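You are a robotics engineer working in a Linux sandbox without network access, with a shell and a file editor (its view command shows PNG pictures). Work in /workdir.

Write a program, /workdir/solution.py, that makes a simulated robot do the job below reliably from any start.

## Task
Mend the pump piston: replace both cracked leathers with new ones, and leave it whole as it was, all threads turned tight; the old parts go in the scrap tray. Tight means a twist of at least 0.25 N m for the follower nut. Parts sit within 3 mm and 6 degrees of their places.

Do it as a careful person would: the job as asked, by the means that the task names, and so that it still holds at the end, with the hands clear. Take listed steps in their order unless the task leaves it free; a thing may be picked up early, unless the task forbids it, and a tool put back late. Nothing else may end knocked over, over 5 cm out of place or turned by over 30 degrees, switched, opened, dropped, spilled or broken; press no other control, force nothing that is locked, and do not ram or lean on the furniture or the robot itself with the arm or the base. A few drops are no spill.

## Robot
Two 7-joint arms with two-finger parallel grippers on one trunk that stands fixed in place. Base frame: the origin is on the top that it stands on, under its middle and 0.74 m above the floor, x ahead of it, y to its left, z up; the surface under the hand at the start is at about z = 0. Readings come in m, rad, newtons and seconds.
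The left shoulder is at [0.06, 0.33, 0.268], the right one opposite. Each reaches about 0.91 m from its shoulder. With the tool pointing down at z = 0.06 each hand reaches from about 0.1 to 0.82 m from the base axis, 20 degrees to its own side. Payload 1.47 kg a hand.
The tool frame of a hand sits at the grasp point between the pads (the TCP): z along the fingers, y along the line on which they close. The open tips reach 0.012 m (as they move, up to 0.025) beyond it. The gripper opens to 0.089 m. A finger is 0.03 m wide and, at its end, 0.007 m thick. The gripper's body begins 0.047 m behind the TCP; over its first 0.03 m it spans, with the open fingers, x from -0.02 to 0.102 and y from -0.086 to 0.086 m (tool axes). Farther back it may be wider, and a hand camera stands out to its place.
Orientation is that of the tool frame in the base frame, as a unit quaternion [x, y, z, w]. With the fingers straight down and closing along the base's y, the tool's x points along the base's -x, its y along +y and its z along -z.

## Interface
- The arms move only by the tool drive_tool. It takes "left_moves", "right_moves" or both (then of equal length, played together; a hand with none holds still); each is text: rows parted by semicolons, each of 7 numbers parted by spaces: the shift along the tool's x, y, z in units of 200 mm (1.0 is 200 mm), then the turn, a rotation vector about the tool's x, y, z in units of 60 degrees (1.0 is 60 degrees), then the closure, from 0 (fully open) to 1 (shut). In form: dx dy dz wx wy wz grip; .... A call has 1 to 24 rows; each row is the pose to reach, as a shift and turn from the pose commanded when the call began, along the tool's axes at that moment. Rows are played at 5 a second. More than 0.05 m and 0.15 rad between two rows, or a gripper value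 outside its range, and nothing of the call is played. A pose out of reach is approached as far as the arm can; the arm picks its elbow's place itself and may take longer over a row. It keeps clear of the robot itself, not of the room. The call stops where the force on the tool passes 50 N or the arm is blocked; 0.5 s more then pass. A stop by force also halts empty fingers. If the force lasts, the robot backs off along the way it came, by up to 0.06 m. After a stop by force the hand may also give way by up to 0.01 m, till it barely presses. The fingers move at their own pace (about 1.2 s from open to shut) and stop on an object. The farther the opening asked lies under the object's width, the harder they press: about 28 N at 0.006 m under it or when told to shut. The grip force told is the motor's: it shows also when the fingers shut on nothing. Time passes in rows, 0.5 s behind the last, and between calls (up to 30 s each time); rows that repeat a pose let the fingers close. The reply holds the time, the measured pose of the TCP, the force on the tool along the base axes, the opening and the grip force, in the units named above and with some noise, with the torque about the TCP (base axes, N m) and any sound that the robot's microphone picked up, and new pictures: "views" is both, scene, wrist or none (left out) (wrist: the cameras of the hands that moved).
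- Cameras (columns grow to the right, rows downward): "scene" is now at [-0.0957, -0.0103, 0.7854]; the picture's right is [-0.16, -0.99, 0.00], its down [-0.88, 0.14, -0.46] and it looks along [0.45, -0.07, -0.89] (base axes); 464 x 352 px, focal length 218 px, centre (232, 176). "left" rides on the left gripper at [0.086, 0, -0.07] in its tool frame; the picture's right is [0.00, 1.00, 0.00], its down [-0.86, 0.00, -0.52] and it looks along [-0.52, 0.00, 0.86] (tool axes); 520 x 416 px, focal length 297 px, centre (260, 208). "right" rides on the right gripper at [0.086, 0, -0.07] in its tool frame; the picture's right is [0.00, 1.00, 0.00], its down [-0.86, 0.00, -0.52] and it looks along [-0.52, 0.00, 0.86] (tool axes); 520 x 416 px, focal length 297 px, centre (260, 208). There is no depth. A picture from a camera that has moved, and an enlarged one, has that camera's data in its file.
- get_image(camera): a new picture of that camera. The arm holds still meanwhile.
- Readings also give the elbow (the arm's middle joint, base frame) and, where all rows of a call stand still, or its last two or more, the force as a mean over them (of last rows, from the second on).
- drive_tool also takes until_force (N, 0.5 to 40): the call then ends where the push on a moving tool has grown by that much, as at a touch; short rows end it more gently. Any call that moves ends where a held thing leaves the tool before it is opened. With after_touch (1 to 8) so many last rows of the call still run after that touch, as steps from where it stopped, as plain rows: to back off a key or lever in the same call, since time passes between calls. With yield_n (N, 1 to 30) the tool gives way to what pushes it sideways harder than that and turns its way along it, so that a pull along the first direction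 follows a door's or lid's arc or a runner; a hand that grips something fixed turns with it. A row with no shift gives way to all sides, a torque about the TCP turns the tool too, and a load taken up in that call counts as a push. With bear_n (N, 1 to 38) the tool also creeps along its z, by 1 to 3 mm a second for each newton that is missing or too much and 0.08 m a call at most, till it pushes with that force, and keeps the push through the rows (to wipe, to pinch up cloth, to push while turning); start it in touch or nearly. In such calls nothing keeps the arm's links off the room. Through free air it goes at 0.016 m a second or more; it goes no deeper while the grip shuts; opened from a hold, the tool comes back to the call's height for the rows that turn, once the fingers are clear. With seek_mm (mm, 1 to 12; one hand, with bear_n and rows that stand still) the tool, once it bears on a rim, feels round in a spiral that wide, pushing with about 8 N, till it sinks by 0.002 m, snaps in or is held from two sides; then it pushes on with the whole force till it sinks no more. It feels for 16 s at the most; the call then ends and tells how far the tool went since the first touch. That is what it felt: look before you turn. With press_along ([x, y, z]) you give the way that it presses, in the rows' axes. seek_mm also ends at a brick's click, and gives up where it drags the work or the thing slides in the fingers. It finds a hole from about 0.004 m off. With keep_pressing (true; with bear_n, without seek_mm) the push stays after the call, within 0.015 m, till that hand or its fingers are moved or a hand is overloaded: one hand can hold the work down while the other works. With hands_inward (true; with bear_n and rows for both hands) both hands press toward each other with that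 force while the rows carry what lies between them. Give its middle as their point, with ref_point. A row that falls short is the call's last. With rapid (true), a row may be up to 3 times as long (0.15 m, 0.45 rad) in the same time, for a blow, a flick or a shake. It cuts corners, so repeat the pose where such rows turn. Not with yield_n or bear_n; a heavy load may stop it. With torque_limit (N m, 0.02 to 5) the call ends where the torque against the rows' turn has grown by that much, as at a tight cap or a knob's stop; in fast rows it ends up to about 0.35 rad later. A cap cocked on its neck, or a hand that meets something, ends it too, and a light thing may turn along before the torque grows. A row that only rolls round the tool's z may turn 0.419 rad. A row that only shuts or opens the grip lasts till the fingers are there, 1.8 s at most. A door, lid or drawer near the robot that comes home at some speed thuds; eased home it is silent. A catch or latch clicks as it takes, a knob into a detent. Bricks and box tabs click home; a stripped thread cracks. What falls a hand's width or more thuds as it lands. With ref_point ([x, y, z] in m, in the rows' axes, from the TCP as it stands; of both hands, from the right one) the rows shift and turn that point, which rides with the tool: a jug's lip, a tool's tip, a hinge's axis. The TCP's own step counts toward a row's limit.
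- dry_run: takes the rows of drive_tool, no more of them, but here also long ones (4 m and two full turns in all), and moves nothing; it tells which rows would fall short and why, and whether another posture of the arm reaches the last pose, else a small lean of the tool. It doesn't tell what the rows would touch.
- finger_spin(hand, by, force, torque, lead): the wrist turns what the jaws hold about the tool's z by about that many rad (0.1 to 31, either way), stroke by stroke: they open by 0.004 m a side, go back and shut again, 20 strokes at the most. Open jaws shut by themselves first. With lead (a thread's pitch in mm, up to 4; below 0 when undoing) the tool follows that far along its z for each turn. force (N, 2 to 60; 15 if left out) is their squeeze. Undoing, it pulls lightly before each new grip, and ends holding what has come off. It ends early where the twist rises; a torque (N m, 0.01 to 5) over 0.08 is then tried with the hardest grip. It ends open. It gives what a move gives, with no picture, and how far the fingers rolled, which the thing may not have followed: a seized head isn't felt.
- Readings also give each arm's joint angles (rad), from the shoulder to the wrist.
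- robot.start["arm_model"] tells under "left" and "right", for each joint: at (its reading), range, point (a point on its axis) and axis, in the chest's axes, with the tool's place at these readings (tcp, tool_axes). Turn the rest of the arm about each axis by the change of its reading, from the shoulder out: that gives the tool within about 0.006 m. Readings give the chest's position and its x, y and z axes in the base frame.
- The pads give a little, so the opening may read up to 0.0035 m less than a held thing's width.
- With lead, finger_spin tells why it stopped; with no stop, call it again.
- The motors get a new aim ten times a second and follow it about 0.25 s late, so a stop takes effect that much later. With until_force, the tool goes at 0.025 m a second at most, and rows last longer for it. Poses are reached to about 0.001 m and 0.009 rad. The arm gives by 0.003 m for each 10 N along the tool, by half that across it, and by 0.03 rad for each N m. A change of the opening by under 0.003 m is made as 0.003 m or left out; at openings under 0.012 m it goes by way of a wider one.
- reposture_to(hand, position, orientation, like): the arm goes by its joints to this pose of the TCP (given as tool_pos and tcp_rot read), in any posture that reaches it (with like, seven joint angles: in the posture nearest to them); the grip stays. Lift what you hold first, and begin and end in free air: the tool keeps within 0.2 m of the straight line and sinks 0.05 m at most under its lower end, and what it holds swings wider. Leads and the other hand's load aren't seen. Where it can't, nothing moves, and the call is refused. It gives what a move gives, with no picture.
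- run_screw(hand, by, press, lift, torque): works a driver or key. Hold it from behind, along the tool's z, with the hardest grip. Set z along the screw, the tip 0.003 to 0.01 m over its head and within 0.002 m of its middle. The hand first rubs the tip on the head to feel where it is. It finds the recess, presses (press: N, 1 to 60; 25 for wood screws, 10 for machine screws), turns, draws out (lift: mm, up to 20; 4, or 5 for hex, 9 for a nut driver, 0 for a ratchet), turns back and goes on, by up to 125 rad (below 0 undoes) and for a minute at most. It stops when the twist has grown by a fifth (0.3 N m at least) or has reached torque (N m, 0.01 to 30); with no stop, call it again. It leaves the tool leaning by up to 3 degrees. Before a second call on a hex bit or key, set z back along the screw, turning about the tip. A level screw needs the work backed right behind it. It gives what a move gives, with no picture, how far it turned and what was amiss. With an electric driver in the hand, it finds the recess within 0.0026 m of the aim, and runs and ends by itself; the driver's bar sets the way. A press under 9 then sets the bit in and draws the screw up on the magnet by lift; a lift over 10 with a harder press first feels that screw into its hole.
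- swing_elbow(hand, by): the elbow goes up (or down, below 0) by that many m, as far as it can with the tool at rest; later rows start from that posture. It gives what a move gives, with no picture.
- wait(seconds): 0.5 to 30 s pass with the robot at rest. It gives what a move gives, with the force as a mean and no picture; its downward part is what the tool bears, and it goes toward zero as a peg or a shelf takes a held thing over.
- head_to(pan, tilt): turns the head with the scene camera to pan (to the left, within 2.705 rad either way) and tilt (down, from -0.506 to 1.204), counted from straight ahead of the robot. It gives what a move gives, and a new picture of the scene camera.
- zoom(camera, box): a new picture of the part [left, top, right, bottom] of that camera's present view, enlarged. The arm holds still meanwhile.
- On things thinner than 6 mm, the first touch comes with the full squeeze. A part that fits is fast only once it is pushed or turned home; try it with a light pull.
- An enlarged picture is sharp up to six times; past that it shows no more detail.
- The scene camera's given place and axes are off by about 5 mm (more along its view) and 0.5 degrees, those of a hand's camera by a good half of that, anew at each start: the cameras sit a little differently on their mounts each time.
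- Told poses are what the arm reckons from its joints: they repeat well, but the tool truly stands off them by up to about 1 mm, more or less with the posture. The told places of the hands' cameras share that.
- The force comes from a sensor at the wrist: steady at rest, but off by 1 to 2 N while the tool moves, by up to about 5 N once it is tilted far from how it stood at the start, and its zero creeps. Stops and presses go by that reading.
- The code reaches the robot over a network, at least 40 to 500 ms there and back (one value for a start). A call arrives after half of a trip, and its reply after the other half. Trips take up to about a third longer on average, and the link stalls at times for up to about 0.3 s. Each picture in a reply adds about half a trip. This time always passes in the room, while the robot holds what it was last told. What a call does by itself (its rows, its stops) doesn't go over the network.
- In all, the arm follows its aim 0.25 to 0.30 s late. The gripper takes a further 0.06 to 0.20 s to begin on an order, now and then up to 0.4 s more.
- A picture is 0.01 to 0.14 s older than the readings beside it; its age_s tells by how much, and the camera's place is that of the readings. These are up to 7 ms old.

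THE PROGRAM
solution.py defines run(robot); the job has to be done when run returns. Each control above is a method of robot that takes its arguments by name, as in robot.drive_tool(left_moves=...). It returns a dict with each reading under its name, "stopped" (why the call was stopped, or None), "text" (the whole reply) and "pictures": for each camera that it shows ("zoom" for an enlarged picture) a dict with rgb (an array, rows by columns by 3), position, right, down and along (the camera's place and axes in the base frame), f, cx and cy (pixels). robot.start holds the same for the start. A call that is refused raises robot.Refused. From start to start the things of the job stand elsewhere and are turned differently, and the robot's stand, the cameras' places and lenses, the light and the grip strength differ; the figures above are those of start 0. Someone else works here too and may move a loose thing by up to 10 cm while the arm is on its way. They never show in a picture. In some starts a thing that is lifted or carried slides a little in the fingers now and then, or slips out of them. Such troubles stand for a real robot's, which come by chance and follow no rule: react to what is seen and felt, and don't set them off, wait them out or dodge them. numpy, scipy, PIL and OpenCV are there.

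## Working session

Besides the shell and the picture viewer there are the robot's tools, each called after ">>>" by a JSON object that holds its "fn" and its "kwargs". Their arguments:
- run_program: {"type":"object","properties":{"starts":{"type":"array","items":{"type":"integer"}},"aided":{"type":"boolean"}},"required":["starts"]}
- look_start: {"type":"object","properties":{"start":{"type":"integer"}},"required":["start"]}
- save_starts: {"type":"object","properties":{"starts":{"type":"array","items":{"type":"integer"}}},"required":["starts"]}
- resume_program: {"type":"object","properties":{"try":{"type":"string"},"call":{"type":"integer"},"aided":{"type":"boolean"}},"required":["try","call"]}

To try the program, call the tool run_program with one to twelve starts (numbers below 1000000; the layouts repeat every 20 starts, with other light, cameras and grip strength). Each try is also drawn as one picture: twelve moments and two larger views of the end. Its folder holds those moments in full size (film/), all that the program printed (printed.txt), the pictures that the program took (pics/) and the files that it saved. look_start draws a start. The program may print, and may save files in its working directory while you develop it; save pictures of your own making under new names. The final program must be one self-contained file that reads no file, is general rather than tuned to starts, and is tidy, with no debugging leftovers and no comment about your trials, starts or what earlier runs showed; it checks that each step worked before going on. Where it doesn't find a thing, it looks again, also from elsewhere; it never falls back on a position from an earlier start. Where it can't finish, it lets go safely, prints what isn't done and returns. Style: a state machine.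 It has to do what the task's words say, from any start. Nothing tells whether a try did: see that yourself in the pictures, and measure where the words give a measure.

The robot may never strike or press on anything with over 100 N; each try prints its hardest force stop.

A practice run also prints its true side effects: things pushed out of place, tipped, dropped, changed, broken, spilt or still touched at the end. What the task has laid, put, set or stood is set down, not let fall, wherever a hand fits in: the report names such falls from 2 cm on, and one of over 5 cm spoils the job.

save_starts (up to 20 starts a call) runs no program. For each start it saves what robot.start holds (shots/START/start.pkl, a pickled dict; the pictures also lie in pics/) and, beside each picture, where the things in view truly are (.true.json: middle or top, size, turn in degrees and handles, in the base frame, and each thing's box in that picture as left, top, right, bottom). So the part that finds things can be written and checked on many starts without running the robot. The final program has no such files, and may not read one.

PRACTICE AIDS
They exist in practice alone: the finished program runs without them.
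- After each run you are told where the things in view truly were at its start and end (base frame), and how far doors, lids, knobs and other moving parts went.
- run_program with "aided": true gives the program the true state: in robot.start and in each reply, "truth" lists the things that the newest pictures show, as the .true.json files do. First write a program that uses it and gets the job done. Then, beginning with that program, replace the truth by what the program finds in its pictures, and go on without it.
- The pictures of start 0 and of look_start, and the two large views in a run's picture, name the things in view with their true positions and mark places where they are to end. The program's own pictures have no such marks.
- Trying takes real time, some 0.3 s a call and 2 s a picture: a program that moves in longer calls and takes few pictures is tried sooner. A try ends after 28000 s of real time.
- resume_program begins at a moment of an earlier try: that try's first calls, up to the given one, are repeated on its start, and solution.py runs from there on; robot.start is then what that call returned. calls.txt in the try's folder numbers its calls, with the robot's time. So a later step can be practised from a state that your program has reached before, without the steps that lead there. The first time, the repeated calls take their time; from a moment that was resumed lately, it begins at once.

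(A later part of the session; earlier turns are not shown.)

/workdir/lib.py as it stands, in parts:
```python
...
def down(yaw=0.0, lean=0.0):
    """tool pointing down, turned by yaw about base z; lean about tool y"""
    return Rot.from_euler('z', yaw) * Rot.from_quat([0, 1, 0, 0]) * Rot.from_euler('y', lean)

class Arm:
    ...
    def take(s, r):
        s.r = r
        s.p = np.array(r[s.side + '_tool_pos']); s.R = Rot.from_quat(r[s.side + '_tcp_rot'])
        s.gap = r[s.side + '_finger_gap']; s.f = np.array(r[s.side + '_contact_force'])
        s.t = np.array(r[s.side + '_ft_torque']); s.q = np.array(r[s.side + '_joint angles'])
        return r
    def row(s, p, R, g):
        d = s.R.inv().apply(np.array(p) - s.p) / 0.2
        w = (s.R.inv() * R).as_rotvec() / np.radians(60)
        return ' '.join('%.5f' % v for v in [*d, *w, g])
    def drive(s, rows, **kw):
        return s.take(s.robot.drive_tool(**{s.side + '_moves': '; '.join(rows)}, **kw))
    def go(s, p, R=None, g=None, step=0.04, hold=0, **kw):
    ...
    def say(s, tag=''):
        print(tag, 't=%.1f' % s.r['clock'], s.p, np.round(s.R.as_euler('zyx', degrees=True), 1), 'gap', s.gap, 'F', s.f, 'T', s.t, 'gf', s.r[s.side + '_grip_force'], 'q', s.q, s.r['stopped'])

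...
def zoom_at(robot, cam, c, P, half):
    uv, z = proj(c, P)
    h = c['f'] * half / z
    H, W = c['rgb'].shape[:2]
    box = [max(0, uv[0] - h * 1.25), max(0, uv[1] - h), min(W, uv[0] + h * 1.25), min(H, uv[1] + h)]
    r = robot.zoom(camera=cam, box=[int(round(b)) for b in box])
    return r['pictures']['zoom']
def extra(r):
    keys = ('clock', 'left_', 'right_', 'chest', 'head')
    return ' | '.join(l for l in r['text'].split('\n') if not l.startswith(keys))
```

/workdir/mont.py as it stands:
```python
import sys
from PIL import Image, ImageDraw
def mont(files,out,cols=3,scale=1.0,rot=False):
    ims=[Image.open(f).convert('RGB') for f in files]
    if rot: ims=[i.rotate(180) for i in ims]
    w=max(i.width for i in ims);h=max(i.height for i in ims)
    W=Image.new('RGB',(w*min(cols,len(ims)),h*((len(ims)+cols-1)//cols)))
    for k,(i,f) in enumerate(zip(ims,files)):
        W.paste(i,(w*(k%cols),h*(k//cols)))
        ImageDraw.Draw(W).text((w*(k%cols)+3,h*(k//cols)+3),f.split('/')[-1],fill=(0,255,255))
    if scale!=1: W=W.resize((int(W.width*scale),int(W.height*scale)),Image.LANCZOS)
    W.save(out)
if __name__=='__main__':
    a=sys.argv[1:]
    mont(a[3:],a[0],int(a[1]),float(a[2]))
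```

```bash
cd /workdir; grep '^g ' runs/005_start2/printed.txt | cut -c1-190
```

```text
g 0.0 t=11.7 [ 0.3804 -0.2199  0.0128] [180.   -0.2 179.8] gap 0.0889 F [ 0.1  0.  -0.3] T [0.02 0.03 0.  ] gf 0.1 q [ 1.26   0.129 -0.873  2.712  0.276  0.363 -3.009] stopped in row 13 (rig
g 0.1 t=17.9 [ 0.3812 -0.22    0.016 ] [ 1.800e+02 -1.000e-01  1.798e+02] gap 0.0802 F [0.1 0.1 0.2] T [-0.01  0.   -0.02] gf 0.1 q [ 1.281  0.112 -0.902  2.712  0.239  0.372 -2.981] stopped
g 0.2 t=24.1 [ 0.3801 -0.2195  0.0188] [-1.800e+02  1.000e-01  1.799e+02] gap 0.0707 F [ 0.3 -0.8  0.8] T [ 0.08  0.01 -0.01] gf 0.5 q [ 1.299  0.093 -0.925  2.721  0.201  0.372 -2.953] stop
g 0.3 t=29.8 [ 0.3798 -0.2202  0.0209] [ 180.     0.2 -180. ] gap 0.0619 F [ 0.1 -0.1  1. ] T [0.02 0.04 0.01] gf 0.3 q [ 1.314  0.077 -0.949  2.724  0.169  0.374 -2.934] stopped in row 10 (
g 0.4 t=35.4 [ 0.38   -0.2203  0.0226] [-1.800e+02 -1.000e-01 -1.799e+02] gap 0.0528 F [-0.2  0.   0.9] T [ 0.   -0.01 -0.01] gf 0.2 q [ 1.325  0.07  -0.963  2.721  0.159  0.386 -2.929] stop
g 0.5 t=40.8 [ 0.3801 -0.2204  0.024 ] [-180.     0.  -179.9] gap 0.0441 F [ 0.  -0.2  1.7] T [ 0.01  0.01 -0.01] gf 0.3 q [ 1.33   0.059 -0.974  2.723  0.136  0.387 -2.911] stopped in row 8
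g 0.6 t=46.2 [ 0.3797 -0.2196  0.0247] [-180.     0.   179.5] gap 0.0361 F [-0.2 -0.7  1.4] T [0.11 0.02 0.  ] gf 0.1 q [ 1.333  0.054 -0.977  2.723  0.101  0.393 -2.878] stopped in row 7 (r
g 0.7 t=51.4 [ 0.3794 -0.2195  0.0254] [ 1.800e+02  1.000e-01 -1.799e+02] gap 0.027 F [-0.5 -0.3  0.9] T [ 0.02 -0.02 -0.01] gf 0.0 q [ 1.332  0.047 -0.979  2.726  0.106  0.389 -2.887] stopp
g 0.8 t=56.7 [ 0.3795 -0.2193  0.0255] [-1.800e+02  1.000e-01  1.797e+02] gap 0.0179 F [-0.4 -0.2  0.6] T [0.02 0.   0.01] gf 0.0 q [ 1.332  0.049 -0.977  2.723  0.091  0.393 -2.869] stopped
g 1.0 t=62.0 [ 0.3801 -0.2196  0.0247] [-179.9   -0.   179.8] gap 0.0 F [-0.3 -0.2  1.6] T [ 0.03 -0.02 -0.01] gf 22.7 q [ 1.323  0.058 -0.965  2.721  0.117  0.391 -2.89 ] stopped in row 8 (
```

```bash
cd /workdir; cat >> lib.py <<'E'
def tr(r, names=('follower nut', 'spacer ring', 'new leather', 'cracked leather')):
    for t in r.get('truth') or []:
        if t['name'] in names: print('      ', t['name'], t['centre'], t['yaw'], t['tilt'], t['foot_top_z'])
def G(gap): return float(np.clip(1 - gap / 0.0889, 0, 1))
E
cat > e1.py <<'E'
def run(robot):
    L = Arm(robot, 'left'); R = Arm(robot, 'right')
    L.go([0.3, 0.35, 0.40])
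    X = np.array([0.28, -0.11, 0])
    R.go(X + [0, 0, 0.25], down(0), g=G(0.06)); R.go(X + [0, 0, 0.19], down(0)); R.go(X + [0, 0, 0.162], down(0), step=0.01); R.say()
    print(extra(R.r))
    tr(robot.get_image(camera='right'), ('follower nut',))
    for k in range(12):
        R.take(robot.finger_spin(hand='right', by=-3.14, force=30, lead=-2, torque=1.0)); R.say('spin'); print('   ', extra(R.r))
        tr(robot.get_image(camera='right'), ('follower nut',))
        if R.gap < 0.044: break
E
cat lib.py e1.py > solution.py
```

```text
(no output)
```

>>> {"fn": "run_program", "kwargs": {"starts": [2], "aided": true}}

```text
start 2: the program ran to its end; ended at 329 s after 27 calls; force stops 0; side effects: piston nut is still touched; picture: runs/006_start2/film.png
truly, at the start (base frame, m): new leather middle [0.21, 0.155, 0.008], turned -79.0 degrees; new leather middle [0.334, 0.134, 0.008], turned 43.0 degrees; follower nut middle [0.28, -0.11, 0.143], turned -90.0 degrees; cracked leather middle [0.28, -0.11, 0.096], turned -90.0 degrees; cracked leather middle [0.28, -0.11, 0.127], turned -90.0 degrees; scrap tray top [0.29, -0.36, 0.004], turned -93.0 degrees; leaflet middle [0.523, 0.014, 0.133], turned -87.0 degrees; scrap tray middle [0.29, -0.36, 0.014], turned -93.0 degrees
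truly, at the end (base frame, m): spacer ring middle [0.28, -0.11, 0.118], turned -90.0 degrees; new leather middle [0.21, 0.155, 0.008], turned -79.0 degrees; new leather middle [0.334, 0.134, 0.008], turned 43.0 degrees; follower nut middle [0.28, -0.11, 0.154], turned 37.0 degrees; cracked leather middle [0.28, -0.11, 0.096], turned -90.0 degrees; cracked leather middle [0.28, -0.11, 0.127], turned -90.0 degrees; scrap tray top [0.29, -0.36, 0.004], turned -93.0 degrees; leaflet middle [0.523, 0.014, 0.133], turned -87.0 degrees; scrap tray middle [0.29, -0.36, 0.014], turned -93.0 degrees; narrow hoop middle [0.285, 0.525, 0.007], turned -90.0 degrees; pail handle middle [0.44, 0.525, 0.027], turned -90.0 degrees
   fingers rolled: -3.142 | strokes: 3
       follower nut [0.28, -0.11, 0.145] 88.0 0 [0.137, 0.153]
spin t=120.5 [ 0.2799 -0.1105  0.1655] [ 120.4   -0.2 -179.9] gap 0.0631 F [ 0.  -0.4 -0.4] T [ 0.07  0.01 -0.01] gf 0.1 q [ 1.637 -0.681 -0.812  2.649 -0.543  1.07  -2.948] None
    fingers rolled: -3.142 | strokes: 3
       follower nut [0.28, -0.11, 0.146] -92.0 0 [0.138, 0.154]
spin t=151.9 [ 0.2801 -0.1099  0.1664] [ 1.201e+02 -1.000e-01  1.799e+02] gap 0.0631 F [ 0.1  0.  -0.5] T [0.01 0.03 0.  ] gf 0.1 q [ 1.649 -0.684 -0.817  2.644 -0.55   1.079 -2.944] None
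    fingers rolled: -3.142 | strokes: 3
       follower nut [0.28, -0.11, 0.147] 88.0 0 [0.139, 0.155]
spin t=183.2 [ 0.2801 -0.11    0.1672] [120.    0.3 179.8] gap 0.0631 F [ 0.4 -0.2  0. ] T [ 0.04  0.07 -0.01] gf 0.1 q [ 1.637 -0.677 -0.801  2.644 -0.543  1.075 -2.948] None
    fingers rolled: -3.142 | strokes: 3
       follower nut [0.28, -0.11, 0.147] -92.0 0 [0.139, 0.155]
spin t=214.0 [ 0.2797 -0.1102  0.1679] [ 120.     0.4 -179.9] gap 0.0631 F [-0.2 -0.2 -0.5] T [ 0.02 -0.03 -0.01] gf 0.1 q [ 1.641 -0.688 -0.805  2.648 -0.55   1.079 -2.944] None
    fingers rolled: -3.142 | strokes: 3
       follower nut [0.28, -0.11, 0.148] 88.0 0 [0.14, 0.156]
spin t=244.9 [ 0.2798 -0.1104  0.1684] [ 1.200e+02  1.000e-01 -1.798e+02] gap 0.0631 F [ 0.1 -0.3 -0.3] T [ 0.05  0.03 -0.01] gf 0.0 q [ 1.653 -0.702 -0.817  2.646 -0.56   1.086 -2.937] None
    fingers rolled: -3.142 | strokes: 3
       follower nut [0.28, -0.11, 0.149] -93.0 0 [0.141, 0.157]
spin t=278.6 [ 0.2801 -0.1098  0.1692] [ 1.198e+02  1.000e-01 -1.795e+02] gap 0.0631 F [ 0.3  0.  -0.2] T [ 0.01  0.06 -0.01] gf 0.1 q [ 1.77  -0.792 -0.911  2.634 -0.661  1.148 -2.855] None
    fingers rolled: -3.142 | strokes: 3
       follower nut [0.28, -0.11, 0.149] 87.0 0 [0.141, 0.157]
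spin t=311.2 [ 0.2799 -0.1095  0.1697] [ 119.3   -0.  -179.7] gap 0.0631 F [ 0.4  0.2 -0.2] T [-0.02  0.07 -0.01] gf 0.0 q [ 1.726 -0.75  -0.874  2.634 -0.614  1.124 -2.901] None
    fingers rolled: -3.142 | strokes: 3
       follower nut [0.28, -0.11, 0.149] -93.0 0 [0.141, 0.157]
spin t=328.8 [ 0.2797 -0.1102  0.1747] [ 1.092e+02 -1.000e-01 -1.799e+02] gap 0.0422 F [ 0.3 -0.2 -2. ] T [ 0.04  0.06 -0.01] gf 27.4 q [ 1.822 -0.84  -0.934  2.613 -0.693  1.208 -3.002] it has come off its thread and is still held
    fingers rolled: -2.269 | strokes: 2 | stopped: it has come off its thread and is still held
       follower nut [0.28, -0.11, 0.154] 37.0 0 [0.146, 0.162]
```

```bash
cd /workdir; head -20 runs/006_start2/printed.txt | cut -c1-220; cd runs/006_start2/pics; python3 ../../../mont.py /workdir/pics/m.png 3 1 $(ls *right.png | sed -n '2p;3p;$p')
```

```text
 t=7.0 [ 0.2807 -0.1096  0.1627] [-179.9    0.  -179.8] gap 0.06 F [ 0.3 -0.2  0. ] T [0.03 0.05 0.  ] gf 0.0 q [ 1.148 -0.497 -0.358  2.679 -0.206  0.941 -2.187] None
right joints allow a turn about the tool's z of: [6.283, -1.571]
       follower nut [0.28, -0.11, 0.143] -90.0 0 [0.135, 0.151]
spin t=27.3 [ 0.2803 -0.1098  0.1637] [ 1.200e+02  1.000e-01 -1.795e+02] gap 0.0631 F [ 0.3 -0.1  0. ] T [0.02 0.05 0.  ] gf 0.1 q [ 1.454 -0.59  -0.651  2.67  -0.412  0.991 -3.067] None
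    fingers rolled: -3.142 | strokes: 2
       follower nut [0.28, -0.11, 0.144] 90.0 0 [0.136, 0.152]
spin t=57.9 [ 0.2799 -0.1103  0.1642] [ 1.203e+02  1.000e-01 -1.797e+02] gap 0.0631 F [ 0.2 -0.2 -0.1] T [0.02 0.04 0.  ] gf 0.1 q [ 1.634 -0.681 -0.81   2.656 -0.548  1.059 -2.946] None
    fingers rolled: -3.142 | strokes: 3
       follower nut [0.28, -0.11, 0.144] -91.0 0 [0.136, 0.152]
spin t=88.6 [ 0.2801 -0.1104  0.1647] [ 1.204e+02 -1.000e-01 -1.796e+02] gap 0.0631 F [ 0.1  0.1 -0.3] T [-0.02  0.01 -0.01] gf 0.1 q [ 1.635 -0.682 -0.812  2.653 -0.546  1.063 -2.946] None
    fingers rolled: -3.142 | strokes: 3
       follower nut [0.28, -0.11, 0.145] 88.0 0 [0.137, 0.153]
spin t=120.5 [ 0.2799 -0.1105  0.1655] [ 120.4   -0.2 -179.9] gap 0.0631 F [ 0.  -0.4 -0.4] T [ 0.07  0.01 -0.01] gf 0.1 q [ 1.637 -0.681 -0.812  2.649 -0.543  1.07  -2.948] None
    fingers rolled: -3.142 | strokes: 3
       follower nut [0.28, -0.11, 0.146] -92.0 0 [0.138, 0.154]
spin t=151.9 [ 0.2801 -0.1099  0.1664] [ 1.201e+02 -1.000e-01  1.799e+02] gap 0.0631 F [ 0.1  0.  -0.5] T [0.01 0.03 0.  ] gf 0.1 q [ 1.649 -0.684 -0.817  2.644 -0.55   1.079 -2.944] None
    fingers rolled: -3.142 | strokes: 3
       follower nut [0.28, -0.11, 0.147] 88.0 0 [0.139, 0.155]
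spin t=183.2 [ 0.2801 -0.11    0.1672] [120.    0.3 179.8] gap 0.0631 F [ 0.4 -0.2  0. ] T [ 0.04  0.07 -0.01] gf 0.1 q [ 1.637 -0.677 -0.801  2.644 -0.543  1.075 -2.948] None
    fingers rolled: -3.142 | strokes: 3
```

View /workdir/pics/m.png

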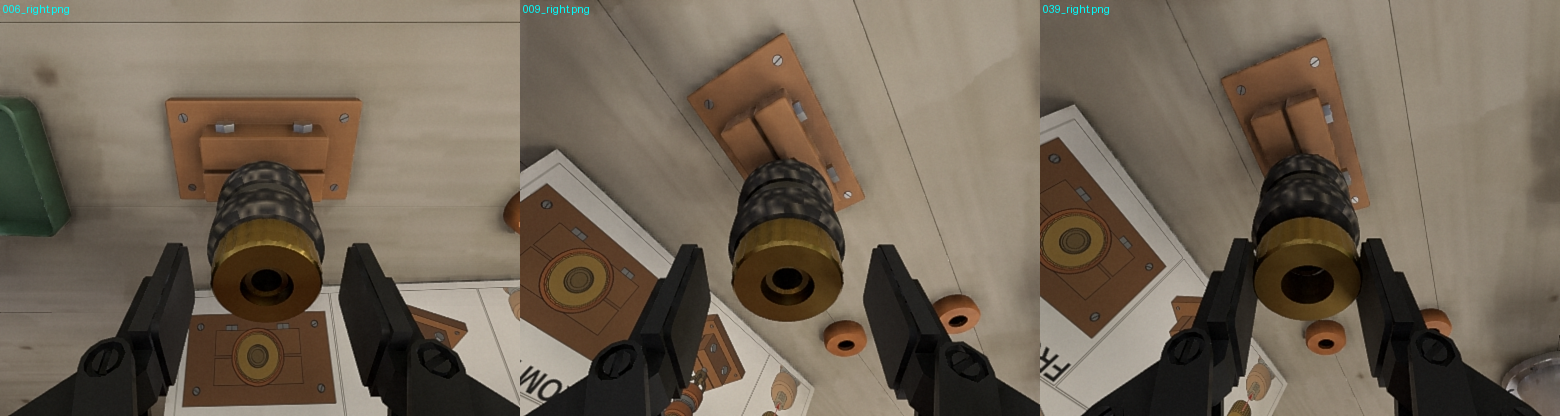

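```bash
cd /workdir; cat >> lib.py <<'E'
def tip(gap): return float(np.interp(gap, [0, .018, .027, .036, .044, .053, .062, .0707, .080, .089], [.0247, .0255, .0254, .0247, .024, .0226, .0209, .0188, .016, .0125]))
E
cat > e1.py <<'E'
def run(robot):
    L = Arm(robot, 'left'); R = Arm(robot, 'right')
    L.go([0.3, 0.35, 0.40])
    X = np.array([0.28, -0.11, 0])
    R.go(X + [0, 0, 0.25], down(0), g=G(0.06)); 
    for y in (-1.5, -3.0, -4.2):
        R.go(X + [0, 0, 0.2], down(y)); R.say()
    R.go(X + [0, 0, 0.162], down(-4.2), step=0.01); R.say()
    print(extra(R.r))
    tr(robot.get_image(camera='right'), ('follower nut',))
    for k in range(3):
        R.take(robot.finger_spin(hand='right', by=-31, force=30, lead=-1.4)); R.say('spin'); print('   ', extra(R.r))
        tr(robot.get_image(camera='right'), ('follower nut',))
        if R.gap < 0.044: break
    R.go(X + [0, 0, 0.22], step=0.01); R.say('lifted')
    y = np.arctan2(-R.R.as_matrix()[1, 0], -R.R.as_matrix()[0, 0]); print('yaw', y)
    q7 = R.q[6]; turn = -2.2 - q7
    for k in range(3): R.go(R.p, R.R * Rot.from_euler('z', turn / 3))
    R.go(X + [0, 0, 0.22], down(0)); R.say()
    c = robot.get_image(camera='right'); tr(c); c = c['pictures']['right']
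    zoom_at(robot, 'right', c, X + [0, 0, 0.14], 0.03)
    r = robot.dry_run(right_moves=R.row([0.1, 0, 0.2], down(0), R.grip) + ';' + R.row([0.1, 0, 0.03], down(0), R.grip)); print(r)
E
cat lib.py e1.py > solution.py
```

```text
(no output)
```

>>> {"fn": "run_program", "kwargs": {"starts": [2], "aided": true}}

```text
start 2: the program ran to its end; ended at 152 s after 19 calls; force stops 0; side effects: none; picture: runs/007_start2/film.png
truly, at the start (base frame, m): new leather middle [0.21, 0.155, 0.008], turned -79.0 degrees; new leather middle [0.334, 0.134, 0.008], turned 43.0 degrees; follower nut middle [0.28, -0.11, 0.143], turned -90.0 degrees; cracked leather middle [0.28, -0.11, 0.096], turned -90.0 degrees; cracked leather middle [0.28, -0.11, 0.127], turned -90.0 degrees; scrap tray top [0.29, -0.36, 0.004], turned -93.0 degrees; leaflet middle [0.523, 0.014, 0.133], turned -87.0 degrees; scrap tray middle [0.29, -0.36, 0.014], turned -93.0 degrees
truly, at the end (base frame, m): new leather middle [0.21, 0.155, 0.008], turned -79.0 degrees; new leather middle [0.334, 0.134, 0.008], turned 43.0 degrees; follower nut middle [0.28, -0.11, 0.149], turned 41.0 degrees; cracked leather middle [0.28, -0.11, 0.096], turned -90.0 degrees; cracked leather middle [0.28, -0.11, 0.127], turned -90.0 degrees; scrap tray top [0.29, -0.36, 0.004], turned -93.0 degrees; leaflet middle [0.523, 0.014, 0.133], turned -87.0 degrees; scrap tray middle [0.29, -0.36, 0.014], turned -93.0 degrees; narrow hoop middle [0.285, 0.525, 0.007], turned -90.0 degrees; pail handle middle [0.44, 0.525, 0.027], turned -90.0 degrees
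T [-0.02  0.01 -0.01] gf 0.0 q [ 1.901 -0.951 -0.881  2.519 -0.695  1.393 -2.941] None
yaw 1.2253906136070876
 t=150.6 [ 0.2801 -0.1094  0.2207] [-179.9    0.  -179.8] gap 0.0604 F [ 0.2 -0.4  0. ] T [0.06 0.04 0.  ] gf 0.0 q [ 1.644 -0.749 -0.723  2.538 -0.492  1.25  -1.902] None
       new leather [0.21, 0.155, 0.008] -79.0 0 [0.0, 0.016]
       new leather [0.334, 0.134, 0.008] 43.0 0 [0.0, 0.016]
       follower nut [0.28, -0.11, 0.149] 41.0 0 [0.141, 0.157]
       cracked leather [0.28, -0.11, 0.096] -90.0 0 [0.088, 0.104]
       cracked leather [0.28, -0.11, 0.127] -90.0 0 [0.119, 0.135]
{'stopped': None, 'text': "right hand would fall short: row 2 (row 2: the arm would meet the robot's body; short by 0.096 m and 0.0 rad; no clear posture reaches the last pose from here; it does with the tool turned by [0.0, 0.262, 0.0] rad about the base axes)", 'right hand would fall short': "row 2 (row 2: the arm would meet the robot's body; short by 0.096 m and 0.0 rad; no clear posture reaches the last pose from here; it does with the tool turned by [0.0, 0.262, 0.0] rad about the base axes)", 'truth': [{'name': 'new leather', 'centre': [0.21, 0.155, 0.008], 'size': [0.051, 0.051, 0.016], 'yaw': -79.0, 'tilt': 0, 'foot_top_z': [0.0, 0.016]}, {'name': 'new leather', 'centre': [0.334, 0.134, 0.008], 'size': [0.051, 0.051, 0.016], 'yaw': 43.0, 'tilt': 0, 'foot_top_z': [0.0, 0.016]}, {'name': 'follower nut', 'centre': [0.28, -0.11, 0.149], 'size': [0.042, 0.042, 0.016], 'yaw': 41.0, 'tilt': 0, 'foot_top_z': [0.141, 0.157]}, {'name': 'cracked leather', 'centre': [0.28, -0.11, 0.096], 'size': [0.051, 0.051, 0.016], 'yaw': -90.0, 'tilt': 0, 'foot_top_z': [0.088, 0.104]}, {'name': 'cracked leather', 'centre': [0.28, -0.11, 0.127], 'size': [0.051, 0.051, 0.016], 'yaw': -90.0, 'tilt': 0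, 'foot_top_z': [0.119, 0.135]}, {'name': 'scrap tray', 'top': [0.29, -0.36, 0.004], 'size': [0.154, 0.104], 'yaw': -93.0}, {'name': 'leaflet', 'centre': [0.523, 0.014, 0.133], 'size': [0.42, 0.193, 0.265], 'yaw': -87.0, 'tilt': 0, 'foot_top_z': [0.0, 0.265]}, {'name': 'scrap tray', 'centre': [0.29, -0.36, 0.014], 'size': [0.16, 0.11, 0.028], 'yaw': -93.0, 'tilt': 0, 'foot_top_z': [0.0, 0.028]}, {'name': 'narrow hoop', 'centre': [0.285, 0.525, 0.007], 'size': [0.156, 0.155, 0.014], 'yaw': -90.0, 'tilt': 0, 'foot_top_z': [0.0, 0.014]}, {'name': 'pail handle', 'centre': [0.44, 0.525, 0.027], 'size': [0.18, 0.014, 0.014], 'yaw': -90.0, 'tilt': 0, 'foot_top_z': [0.02, 0.034]}], 'pictures': {}}
```

```bash
cd /workdir; cat runs/007*/printed.txt | cut -c1-900
```

```text
 t=7.4 [ 0.2807 -0.1099  0.2007] [-94.1   0.  180. ] gap 0.06 F [ 0.  -0.2 -0.1] T [0.04 0.   0.01] gf 0.1 q [ 0.827 -0.522 -0.04   2.606 -0.023  1.058 -0.838] None
 t=10.5 [ 0.2802 -0.1094  0.2   ] [ -7.8   0.  180. ] gap 0.06 F [ 0.1 -0.3 -0.6] T [0.05 0.02 0.  ] gf 0.1 q [ 0.543 -0.536  0.223  2.608  0.131  1.063  0.536] None
 t=13.2 [ 0.2801 -0.1108  0.2   ] [  60.6    0.  -179.7] gap 0.06 F [-0.3 -0.4 -0.3] T [ 0.06 -0.02  0.  ] gf 0.1 q [ 0.291 -0.586  0.447  2.606  0.278  1.091  1.599] None
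 t=14.9 [ 0.2795 -0.1102  0.1618] [ 6.040e+01 -1.000e-01 -1.798e+02] gap 0.06 F [ 0.2  0.  -0.1] T [ 0.    0.05 -0.01] gf 0.1 q [ 0.29  -0.525  0.483  2.677  0.293  0.958  1.599] None
right joints allow a turn about the tool's z of: [2.094, -5.76]
       follower nut [0.28, -0.11, 0.143] -90.0 0 [0.135, 0.151]
spin t=79.9 [ 0.2801 -0.1097  0.165 ] [ 109.6    0.2 -179.9] gap 0.0631 F [-0.1 -0.2  0. ] T [ 0.01  0.   -0.01] gf 0.0 q [ 1.723 -0.738 -0.878  2.644 -0.621  1.107 -3.067] None
    fingers rolled: -14.853 | strokes: 6
       follower nut [0.28, -0.11, 0.146] 42.0 0 [0.138, 0.154]
spin t=142.7 [ 0.2802 -0.1101  0.1723] [ 109.8    0.2 -179.7] gap 0.0422 F [-0.1 -0.1 -1.6] T [ 0.01 -0.02  0.  ] gf 26.8 q [ 1.805 -0.824 -0.929  2.623 -0.688  1.182 -3.004] it has come off its thread and is still held
    fingers rolled: -12.566 | strokes: 5 | stopped: it has come off its thread and is still held
       follower nut [0.28, -0.11, 0.154] 42.0 1 [0.146, 0.162]
lifted t=145.0 [ 0.2804 -0.1102  0.2204] [ 109.8    0.2 -179.5] gap 0.0604 F [ 0.   0.2 -0.2] T [-0.02  0.01 -0.01] gf 0.0 q [ 1.901 -0.951 -0.881  2.519 -0.695  1.393 -2.941] None
yaw 1.2253906136070876
 t=150.6 [ 0.2801 -0.1094  0.2207] [-179.9    0.  -179.8] gap 0.0604 F [ 0.2 -0.4  0. ] T [0.06 0.04 0.  ] gf 0.0 q [ 1.644 -0.749 -0.723  2.538 -0.492  1.25  -1.902] None
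       new leather [0.21, 0.155, 0.008] -79.0 0 [0.0, 0.016]
       new leather [0.334, 0.134, 0.008] 43.0 0 [0.0, 0.016]
       follower nut [0.28, -0.11, 0.149] 41.0 0 [0.141, 0.157]
       cracked leather [0.28, -0.11, 0.096] -90.0 0 [0.088, 0.104]
       cracked leather [0.28, -0.11, 0.127] -90.0 0 [0.119, 0.135]
{'stopped': None, 'text': "right hand would fall short: row 2 (row 2: the arm would meet the robot's body; short by 0.096 m and 0.0 rad; no clear posture reaches the last pose from here; it does with the tool turned by [0.0, 0.262, 0.0] rad about the base axes)", 'right hand would fall short': "row 2 (row 2: the arm would meet the robot's body; short by 0.096 m and 0.0 rad; no clear posture reaches the last pose from here; it does with the tool turned by [0.0, 0.262, 0.0] rad about the base axes)", 'truth': [{'name': 'new leather', 'centre': [0.21, 0.155, 0.008], 'size': [0.051, 0.051, 0.016], 'yaw': -79.0, 'tilt': 0, 'foot_top_z': [0.0, 0.016]}, {'name': 'new leather', 'centre': [0.334, 0.134, 0.008], 'size': [0.051, 0.051, 0.016], 'yaw': 43.0, 'tilt': 0, 'foot_top_z': [0.0, 0.016]}, {'name': 'follower nut', 'centre': [0.28, -0.11, 0.149], 'size': [0.042, 0.042, 0.016], 'yaw': 41.0, 'ti
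```

```bash
cd /workdir; cat runs/007*/calls.txt; cat > e1.py <<'E'
def look(robot, A, P=None, half=0.035, names=('follower nut', 'spacer ring', 'new leather', 'cracked leather')):
    r = robot.get_image(camera=A.side); tr(r, names); c = r['pictures'][A.side]
    if P is not None: zoom_at(robot, A.side, c, P, half)
def shut(A, g=1.0):
    A.grip = g
    A.drive([A.row(A.p, A.R, g)] * 3)
def run(robot):
    L = Arm(robot, 'left'); R = Arm(robot, 'right')
    X = np.array([0.28, -0.11, 0])
    R.grip = 1.0
    R.go(X + [0, 0, 0.22], step=0.01); R.say('lifted')
    R.go(X + [0, 0, 0.22], down(0)); R.say()
    look(robot, R, X + [0, 0, 0.2], names=('follower nut',))
    zoom_at(robot, 'right', robot.get_image(camera='right')['pictures']['right'], X + [0, 0, 0.14], 0.03)
    N = np.array([0.37, -0.22, 0])
    R.go(N + [0, 0, 0.22]); R.go(N + [0, 0, 0.04]); R.go(N + [0, 0, 0.015], step=0.003, until_force=2); R.say('nut down')
    shut(R, G(0.06)); R.go(N + [0, 0, 0.1]); look(robot, R, N + [0, 0, 0.008], names=('follower nut',))
    T = np.array([0.29, -0.36, 0])
    S = np.array([0.36, -0.03, 0])
    for name, w, zb, dest in (('cracked leather', 0.051, 0.121, T + [0, 0.033, 0]), ('spacer ring', 0.043, 0.114, S), ('cracked leather', 0.051, 0.090, T + [0, -0.033, 0])):
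        R.go(R.p * [1, 1, 0] + [0, 0, 0.22]); R.go(X + [0, 0, 0.2], g=G(0.07))
        look(robot, R, X + [0, 0, 0.13], names=(name,))
        R.go(X + [0, 0, zb + tip(w) + 0.02]); R.go(X + [0, 0, zb + tip(w)], step=0.005, until_force=4); R.say('at ' + name)
        shut(R, 1.0); R.say('shut')
        look(robot, R, X + [0, 0, zb + 0.01], names=(name,))
        for k in range(3):
            R.go(R.p + [0, 0, 0.006], step=0.003, hold=2); R.say('pull'); print('   ', extra(R.r))
        R.go(X + [0, 0, 0.21], step=0.01); R.say('lifted')
        look(robot, R, X + [0, 0, 0.19], names=(name,))
        R.go(dest + [0, 0, 0.21]); R.say(); R.go(dest + [0, 0, 0.055]); R.say(); R.go(dest + [0, 0, 0.015], step=0.003, until_force=2); R.say('down')
        shut(R, G(w + 0.012)); R.go(dest + [0, 0, 0.1]); look(robot, R, dest + [0, 0, 0.012], names=(name,))
    R.go(R.p * [1, 1, 0] + [0, 0, 0.22]); R.go(X + [0, 0, 0.2], g=0)
    look(robot, R, X + [0, 0, 0.13])
    R.go([0.28, -0.25, 0.2], down(0)); R.go([0.28, -0.22, 0.12], down(np.pi / 2, -0.9)); R.say()
    look(robot, R, X + [0, 0, 0.125], half=0.035)
E
cat lib.py e1.py > solution.py
```

```text
1 2.4 s drive_tool
2 4.2 s drive_tool
3 7.4 s drive_tool
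4 10.5 s drive_tool
5 13.2 s drive_tool
6 14.9 s drive_tool
7 15.3 s get_image
8 79.9 s finger_spin
9 80.3 s get_image
10 142.7 s finger_spin
11 143.0 s get_image
12 145.0 s drive_tool
13 146.3 s drive_tool
14 147.6 s drive_tool
15 148.9 s drive_tool
16 150.6 s drive_tool
17 150.9 s get_image
18 151.4 s zoom
19 151.9 s dry_run
```

>>> {"fn": "resume_program", "kwargs": {"try": "007_start2", "call": 11, "aided": true}}

```text
start 2: the program ran to its end; ended at 263 s after 87 calls; force stops 0; side effects: none; picture: runs/008_start2/film.png
truly, at the start (base frame, m): new leather middle [0.21, 0.155, 0.008], turned -79.0 degrees; new leather middle [0.334, 0.134, 0.008], turned 43.0 degrees; follower nut middle [0.28, -0.11, 0.143], turned -90.0 degrees; cracked leather middle [0.28, -0.11, 0.096], turned -90.0 degrees; cracked leather middle [0.28, -0.11, 0.127], turned -90.0 degrees; scrap tray top [0.29, -0.36, 0.004], turned -93.0 degrees; leaflet middle [0.523, 0.014, 0.133], turned -87.0 degrees; scrap tray middle [0.29, -0.36, 0.014], turned -93.0 degrees
truly, at the end (base frame, m): spacer ring middle [0.359, -0.03, 0.014], turned -90.0 degrees; new leather middle [0.21, 0.155, 0.008], turned -79.0 degrees; new leather middle [0.334, 0.134, 0.008], turned 43.0 degrees; follower nut middle [0.37, -0.22, 0.008], turned -28.0 degrees; cracked leather middle [0.291, -0.397, 0.012], turned -90.0 degrees; cracked leather middle [0.29, -0.322, 0.012], turned -90.0 degrees; scrap tray top [0.29, -0.362, 0.004], turned -93.0 degrees; scrap tray middle [0.29, -0.362, 0.014], turned -93.0 degrees; leaflet middle [0.523, 0.014, 0.133], turned -87.0 degrees; narrow hoop middle [0.285, 0.525, 0.007], turned -90.0 degrees; pail handle middle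 [0.44, 0.525, 0.027], turned -90.0 degrees
 -0.595 -0.908  2.714 -0.588  0.913 -1.904] None
    right joints allow a turn about the tool's z of: [6.283, -1.571]
pull t=236.7 [ 0.2796 -0.11    0.1305] [ 1.798e+02 -1.000e-01 -1.798e+02] gap 0.0509 F [ 0.   0.  -0.4] T [ 0.01  0.01 -0.01] gf 27.0 q [ 1.663 -0.613 -0.892  2.705 -0.583  0.939 -1.904] None
    right joints allow a turn about the tool's z of: [6.283, -1.571]
lifted t=239.2 [ 0.2799 -0.1094  0.2102] [ 1.797e+02 -1.000e-01 -1.798e+02] gap 0.0509 F [ 0.   0.  -0.4] T [0.   0.01 0.  ] gf 26.9 q [ 1.646 -0.742 -0.742  2.559 -0.503  1.22  -1.908] None
       cracked leather [0.28, -0.109, 0.194] -90.0 1 [0.186, 0.202]
       cracked leather [0.29, -0.326, 0.012] -90.0 0 [0.004, 0.02]
 t=242.7 [ 0.2888 -0.3936  0.2102] [ 1.798e+02 -1.000e-01 -1.798e+02] gap 0.0509 F [ 0.5  0.3 -0.3] T [-0.05  0.09 -0.01] gf 26.9 q [ 0.991 -1.457 -0.822  2.676 -0.833  1.773 -2.496] None
 t=244.4 [ 0.2903 -0.3934  0.0552] [ 1.798e+02 -1.000e-01 -1.798e+02] gap 0.0509 F [ 0.2 -0.1 -0.1] T [ 0.02  0.03 -0.01] gf 27.3 q [ 0.864 -1.485 -1.393  2.918 -1.375  1.525 -2.501] None
down t=247.6 [ 0.2903 -0.3933  0.0282] [ 1.797e+02 -1.000e-01 -1.798e+02] gap 0.0509 F [-0.2 -0.1  0.7] T [ 0.    0.03 -0.02] gf 27.3 q [ 0.871 -1.466 -1.524  2.925 -1.497  1.478 -2.492] stopped in row 11 (right hand): the force on the tool changed by as much as was asked; the commanded pose now lies on the row's line, as far along as the tool got
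       cracked leather [0.291, -0.397, 0.012] -90.0 0 [0.004, 0.02]
       cracked leather [0.29, -0.322, 0.012] -90.0 0 [0.004, 0.02]
       spacer ring [0.359, -0.03, 0.014] -90.0 0 [0.0, 0.027]
       new leather [0.21, 0.155, 0.008] -79.0 0 [0.0, 0.016]
       new leather [0.334, 0.134, 0.008] 43.0 0 [0.0, 0.016]
       follower nut [0.37, -0.22, 0.008] -28.0 0 [0.0, 0.016]
       cracked leather [0.291, -0.397, 0.012] -90.0 0 [0.004, 0.02]
       cracked leather [0.29, -0.322, 0.012] -90.0 0 [0.004, 0.02]
 t=261.5 [ 0.2798 -0.2324  0.1558] [ 129.7   10.6 -150.6] gap 0.0889 F [ 0.2 -0.2 -0.4] T [0.06 0.   0.01] gf 0.0 q [ 0.956 -2.025 -1.262  3.063 -1.127  1.529 -3.061] None
       spacer ring [0.359, -0.03, 0.014] -90.0 0 [0.0, 0.027]
       new leather [0.21, 0.155, 0.008] -79.0 0 [0.0, 0.016]
       new leather [0.334, 0.134, 0.008] 43.0 0 [0.0, 0.016]
       follower nut [0.37, -0.22, 0.008] -28.0 0 [0.0, 0.016]
       cracked leather [0.291, -0.397, 0.012] -90.0 0 [0.004, 0.02]
       cracked leather [0.29, -0.322, 0.012] -90.0 0 [0.004, 0.02]
```

```bash
cd /workdir; ls runs; cat runs/008*/printed.txt | grep -v 'joints allow' | cut -c1-200; cd runs/008*/pics; ls *.png
```

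```text
002_start1
003_start2
004_start2
005_start2
006_start2
007_start2
008_start2
lifted t=145.0 [ 0.2801 -0.1105  0.2204] [ 109.8    0.2 -179.7] gap 0.0422 F [-0.1  0.1 -1.8] T [-0.02  0.   -0.01] gf 27.8 q [ 1.902 -0.951 -0.881  2.517 -0.693  1.395 -2.941] None
 t=147.7 [ 0.2801 -0.1094  0.2198] [ 1.797e+02  1.000e-01 -1.800e+02] gap 0.0422 F [ 0.4 -0.5 -0.9] T [0.1  0.08 0.  ] gf 27.2 q [ 1.644 -0.745 -0.723  2.538 -0.492  1.25  -1.909] None
       follower nut [0.28, -0.11, 0.202] -29.0 1 [0.193, 0.21]
nut down t=155.7 [ 0.3704 -0.2189  0.0258] [ 179.8   -0.  -179.9] gap 0.0422 F [ 0.   0.2 -0.4] T [ 0.05  0.05 -0.01] gf 27.6 q [ 1.855 -0.578 -1.665  2.672 -1.023  0.689 -2.073] stopped in row 7 (rig
       follower nut [0.37, -0.22, 0.008] -28.0 0 [0.0, 0.016]
       cracked leather [0.28, -0.11, 0.096] -90.0 0 [0.088, 0.104]
       cracked leather [0.28, -0.11, 0.127] -90.0 0 [0.119, 0.135]
at cracked leather t=167.3 [ 0.2801 -0.1097  0.1435] [ 179.8    0.  -180. ] gap 0.0703 F [ 0.1 -0.3 -0.1] T [ 0.05  0.02 -0.01] gf 0.1 q [ 1.653 -0.635 -0.859  2.683 -0.567  0.986 -1.906] None
shut t=169.3 [ 0.2801 -0.1096  0.1438] [ 179.8   -0.  -179.9] gap 0.0513 F [ 0.2 -0.2  0.2] T [ 0.04  0.05 -0.01] gf 27.1 q [ 1.653 -0.635 -0.859  2.683 -0.567  0.986 -1.906] None
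       cracked leather [0.28, -0.11, 0.096] -90.0 0 [0.088, 0.104]
       cracked leather [0.28, -0.109, 0.127] -90.0 1 [0.119, 0.136]
pull t=172.2 [ 0.2802 -0.1093  0.1493] [ 179.8   -0.  -179.9] gap 0.0513 F [ 0.1 -0.3 -0.2] T [0.05 0.02 0.  ] gf 27.7 q [ 1.648 -0.648 -0.845  2.674 -0.562  1.007 -1.906] None
pull t=174.2 [ 0.2801 -0.1096  0.1557] [ 179.8   -0.  -179.9] gap 0.0513 F [ 0.   0.  -0.5] T [ 0.01  0.01 -0.01] gf 27.0 q [ 1.644 -0.661 -0.829  2.665 -0.555  1.031 -1.906] None
pull t=176.0 [ 0.2798 -0.11    0.161 ] [ 179.8   -0.  -179.9] gap 0.0513 F [-0.3 -0.2 -0.2] T [ 0.04 -0.03  0.  ] gf 27.0 q [ 1.639 -0.672 -0.817  2.658 -0.55   1.052 -1.908] None
lifted t=177.9 [ 0.2807 -0.1098  0.2113] [ 179.8   -0.  -179.9] gap 0.0513 F [ 0.  -0.3 -0.4] T [ 0.05  0.   -0.01] gf 27.3 q [ 1.625 -0.731 -0.724  2.559 -0.49   1.215 -1.92 ] None
       cracked leather [0.28, -0.11, 0.096] -90.0 0 [0.088, 0.104]
       cracked leather [0.28, -0.11, 0.195] -90.0 1 [0.186, 0.203]
 t=181.0 [ 0.2889 -0.3271  0.2085] [ 179.8   -0.  -179.8] gap 0.0513 F [ 0.3  0.  -0.2] T [ 0.01  0.05 -0.01] gf 27.4 q [ 1.108 -1.342 -0.766  2.721 -0.742  1.648 -2.325] None
 t=182.7 [ 0.2905 -0.3266  0.0556] [ 179.8   -0.  -179.9] gap 0.0513 F [ 0.1 -0.2 -0.3] T [ 0.04  0.01 -0.02] gf 27.1 q [ 1.049 -1.253 -1.326  2.962 -1.272  1.3   -2.279] None
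down t=185.8 [ 0.2904 -0.3272  0.0287] [ 179.8   -0.  -179.9] gap 0.0513 F [-0.1 -0.5  0.6] T [ 0.06  0.04 -0.01] gf 27.2 q [ 1.082 -1.201 -1.466  2.964 -1.4    1.223 -2.25 ] stopped in row 11 (right 
       cracked leather [0.28, -0.11, 0.096] -90.0 0 [0.088, 0.104]
       cracked leather [0.29, -0.326, 0.012] -90.0 0 [0.004, 0.02]
       spacer ring [0.28, -0.11, 0.118] -90.0 0 [0.104, 0.131]
at spacer ring t=198.2 [ 0.2801 -0.11    0.1377] [ 179.8    0.  -180. ] gap 0.0699 F [ 0.1 -0.3 -0.3] T [ 0.05  0.02 -0.02] gf 0.1 q [ 1.642 -0.616 -0.86   2.695 -0.564  0.96  -1.915] None
shut t=200.5 [ 0.28   -0.11    0.1379] [ 179.8   -0.  -179.9] gap 0.0429 F [ 0.  -0.6  0.1] T [ 0.09  0.   -0.01] gf 27.9 q [ 1.642 -0.616 -0.859  2.695 -0.564  0.96  -1.915] None
       spacer ring [0.28, -0.11, 0.118] -90.0 0 [0.104, 0.131]
pull t=203.5 [ 0.2798 -0.1096  0.1443] [ 179.8   -0.  -179.9] gap 0.0429 F [ 0.  -0.1 -2.2] T [ 0.02  0.01 -0.01] gf 27.7 q [ 1.637 -0.63  -0.843  2.684 -0.555  0.984 -1.913] None
pull t=205.4 [ 0.2796 -0.1101  0.15  ] [ 179.8   -0.  -179.9] gap 0.0429 F [ 0.2 -0.4 -2.1] T [ 0.06  0.04 -0.01] gf 27.3 q [ 1.632 -0.644 -0.829  2.677 -0.552  1.007 -1.915] None
pull t=207.2 [ 0.2793 -0.1102  0.1557] [ 179.8   -0.  -179.9] gap 0.0429 F [ 0.3  0.1 -2.3] T [ 0.    0.05 -0.01] gf 27.6 q [ 1.628 -0.656 -0.815  2.669 -0.545  1.028 -1.915] None
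lifted t=209.4 [ 0.28   -0.11    0.2102] [ 179.8   -0.  -179.9] gap 0.0429 F [ 0.  -0.1 -1.9] T [ 0.03  0.01 -0.01] gf 27.9 q [ 1.63  -0.735 -0.73   2.562 -0.496  1.215 -1.915] None
       spacer ring [0.28, -0.11, 0.19] -90.0 0 [0.177, 0.204]
 t=212.0 [ 0.361  -0.0297  0.2102] [ 179.8    0.  -180. ] gap 0.0429 F [ 0.1 -0.5 -2.5] T [0.07 0.02 0.  ] gf 27.3 q [ 1.899 -0.265 -1.049  2.227 -0.264  1.065 -2.15 ] None
 t=213.7 [ 0.36   -0.03    0.0552] [ 1.798e+02 -1.000e-01 -1.798e+02] gap 0.0429 F [ 0.2 -0.4 -1.9] T [0.06 0.04 0.  ] gf 27.8 q [ 1.812  0.309 -1.005  2.395  0.459  0.627 -2.695] None
down t=216.4 [ 0.3594 -0.0301  0.0343] [ 1.798e+02 -1.000e-01 -1.798e+02] gap 0.0429 F [ 0.2 -0.2 -2. ] T [ 0.03  0.03 -0.01] gf 27.2 q [ 1.731  0.365 -0.909  2.395  0.543  0.585 -2.756] stopped in ro
       spacer ring [0.359, -0.03, 0.014] -90.0 0 [0.0, 0.027]
       cracked leather [0.28, -0.11, 0.096] -90.0 0 [0.088, 0.104]
       cracked leather [0.29, -0.326, 0.012] -90.0 0 [0.004, 0.02]
at cracked leather t=228.1 [ 0.2801 -0.11    0.1121] [ 179.8   -0.2 -179.9] gap 0.0695 F [ 0.   0.  -0.1] T [ 0.    0.01 -0.01] gf 0.1 q [ 1.686 -0.56  -0.942  2.726 -0.597  0.862 -1.906] None
shut t=230.2 [ 0.2801 -0.1099  0.1123] [ 1.798e+02 -1.000e-01 -1.798e+02] gap 0.0509 F [0.2 0.3 0.3] T [-0.04  0.04 -0.01] gf 27.2 q [ 1.684 -0.562 -0.942  2.726 -0.597  0.864 -1.906] None
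       cracked leather [0.28, -0.11, 0.096] -90.0 0 [0.088, 0.104]
       cracked leather [0.29, -0.326, 0.012] -90.0 0 [0.004, 0.02]
pull t=233.1 [ 0.2799 -0.1101  0.1188] [ 1.798e+02 -1.000e-01 -1.798e+02] gap 0.0509 F [ 0.2 -0.2 -0.6] T [ 0.04  0.05 -0.01] gf 26.3 q [ 1.676 -0.581 -0.923  2.719 -0.593  0.89  -1.906] None
pull t=235.0 [ 0.2794 -0.1101  0.1241] [ 1.798e+02 -1.000e-01 -1.798e+02] gap 0.0509 F [ 0.2 -0.3 -0.3] T [ 0.04  0.04 -0.01] gf 27.4 q [ 1.669 -0.595 -0.908  2.714 -0.588  0.913 -1.904] None
pull t=236.7 [ 0.2796 -0.11    0.1305] [ 1.798e+02 -1.000e-01 -1.798e+02] gap 0.0509 F [ 0.   0.  -0.4] T [ 0.01  0.01 -0.01] gf 27.0 q [ 1.663 -0.613 -0.892  2.705 -0.583  0.939 -1.904] None
lifted t=239.2 [ 0.2799 -0.1094  0.2102] [ 1.797e+02 -1.000e-01 -1.798e+02] gap 0.0509 F [ 0.   0.  -0.4] T [0.   0.01 0.  ] gf 26.9 q [ 1.646 -0.742 -0.742  2.559 -0.503  1.22  -1.908] None
       cracked leather [0.28, -0.109, 0.194] -90.0 1 [0.186, 0.202]
       cracked leather [0.29, -0.326, 0.012] -90.0 0 [0.004, 0.02]
 t=242.7 [ 0.2888 -0.3936  0.2102] [ 1.798e+02 -1.000e-01 -1.798e+02] gap 0.0509 F [ 0.5  0.3 -0.3] T [-0.05  0.09 -0.01] gf 26.9 q [ 0.991 -1.457 -0.822  2.676 -0.833  1.773 -2.496] None
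 t=244.4 [ 0.2903 -0.3934  0.0552] [ 1.798e+02 -1.000e-01 -1.798e+02] gap 0.0509 F [ 0.2 -0.1 -0.1] T [ 0.02  0.03 -0.01] gf 27.3 q [ 0.864 -1.485 -1.393  2.918 -1.375  1.525 -2.501] None
down t=247.6 [ 0.2903 -0.3933  0.0282] [ 1.797e+02 -1.000e-01 -1.798e+02] gap 0.0509 F [-0.2 -0.1  0.7] T [ 0.    0.03 -0.02] gf 27.3 q [ 0.871 -1.466 -1.524  2.925 -1.497  1.478 -2.492] stopped in ro
       cracked leather [0.291, -0.397, 0.012] -90.0 0 [0.004, 0.02]
       cracked leather [0.29, -0.322, 0.012] -90.0 0 [0.004, 0.02]
       spacer ring [0.359, -0.03, 0.014] -90.0 0 [0.0, 0.027]
       new leather [0.21, 0.155, 0.008] -79.0 0 [0.0, 0.016]
       new leather [0.334, 0.134, 0.008] 43.0 0 [0.0, 0.016]
       follower nut [0.37, -0.22, 0.008] -28.0 0 [0.0, 0.016]
       cracked leather [0.291, -0.397, 0.012] -90.0 0 [0.004, 0.02]
       cracked leather [0.29, -0.322, 0.012] -90.0 0 [0.004, 0.02]
 t=261.5 [ 0.2798 -0.2324  0.1558] [ 129.7   10.6 -150.6] gap 0.0889 F [ 0.2 -0.2 -0.4] T [0.06 0.   0.01] gf 0.0 q [ 0.956 -2.025 -1.262  3.063 -1.127  1.529 -3.061] None
       spacer ring [0.359, -0.03, 0.014] -90.0 0 [0.0, 0.027]
       new leather [0.21, 0.155, 0.008] -79.0 0 [0.0, 0.016]
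       new leather [0.334, 0.134, 0.008] 43.0 0 [0.0, 0.016]
       follower nut [0.37, -0.22, 0.008] -28.0 0 [0.0, 0.016]
       cracked leather [0.291, -0.397, 0.012] -90.0 0 [0.004, 0.02]
       cracked leather [0.29, -0.322, 0.012] -90.0 0 [0.004, 0.02]
016_right.png
019_right.png
020_zoom.png
021_right.png
022_zoom.png
029_right.png
030_zoom.png
034_right.png
035_zoom.png
040_right.png
041_zoom.png
046_right.png
047_zoom.png
055_right.png
056_zoom.png
059_right.png
060_zoom.png
065_right.png
066_zoom.png
071_right.png
072_zoom.png
079_right.png
080_zoom.png
084_right.png
085_zoom.png
089_right.png
090_zoom.png
096_right.png
097_zoom.png
104_right.png
105_zoom.png
108_right.png
109_zoom.png
112_right.png
113_zoom.png
```

```bash
cd /workdir/runs/008*/pics; python3 ../../../mont.py /workdir/pics/m.png 5 0.8 019_right.png 020_zoom.png 030_zoom.png 035_zoom.png 046_right.png 047_zoom.png 056_zoom.png 060_zoom.png 071_right.png 072_zoom.png 080_zoom.png 085_zoom.png 104_right.png 109_zoom.png 113_zoom.png
```

```text
(no output)
```

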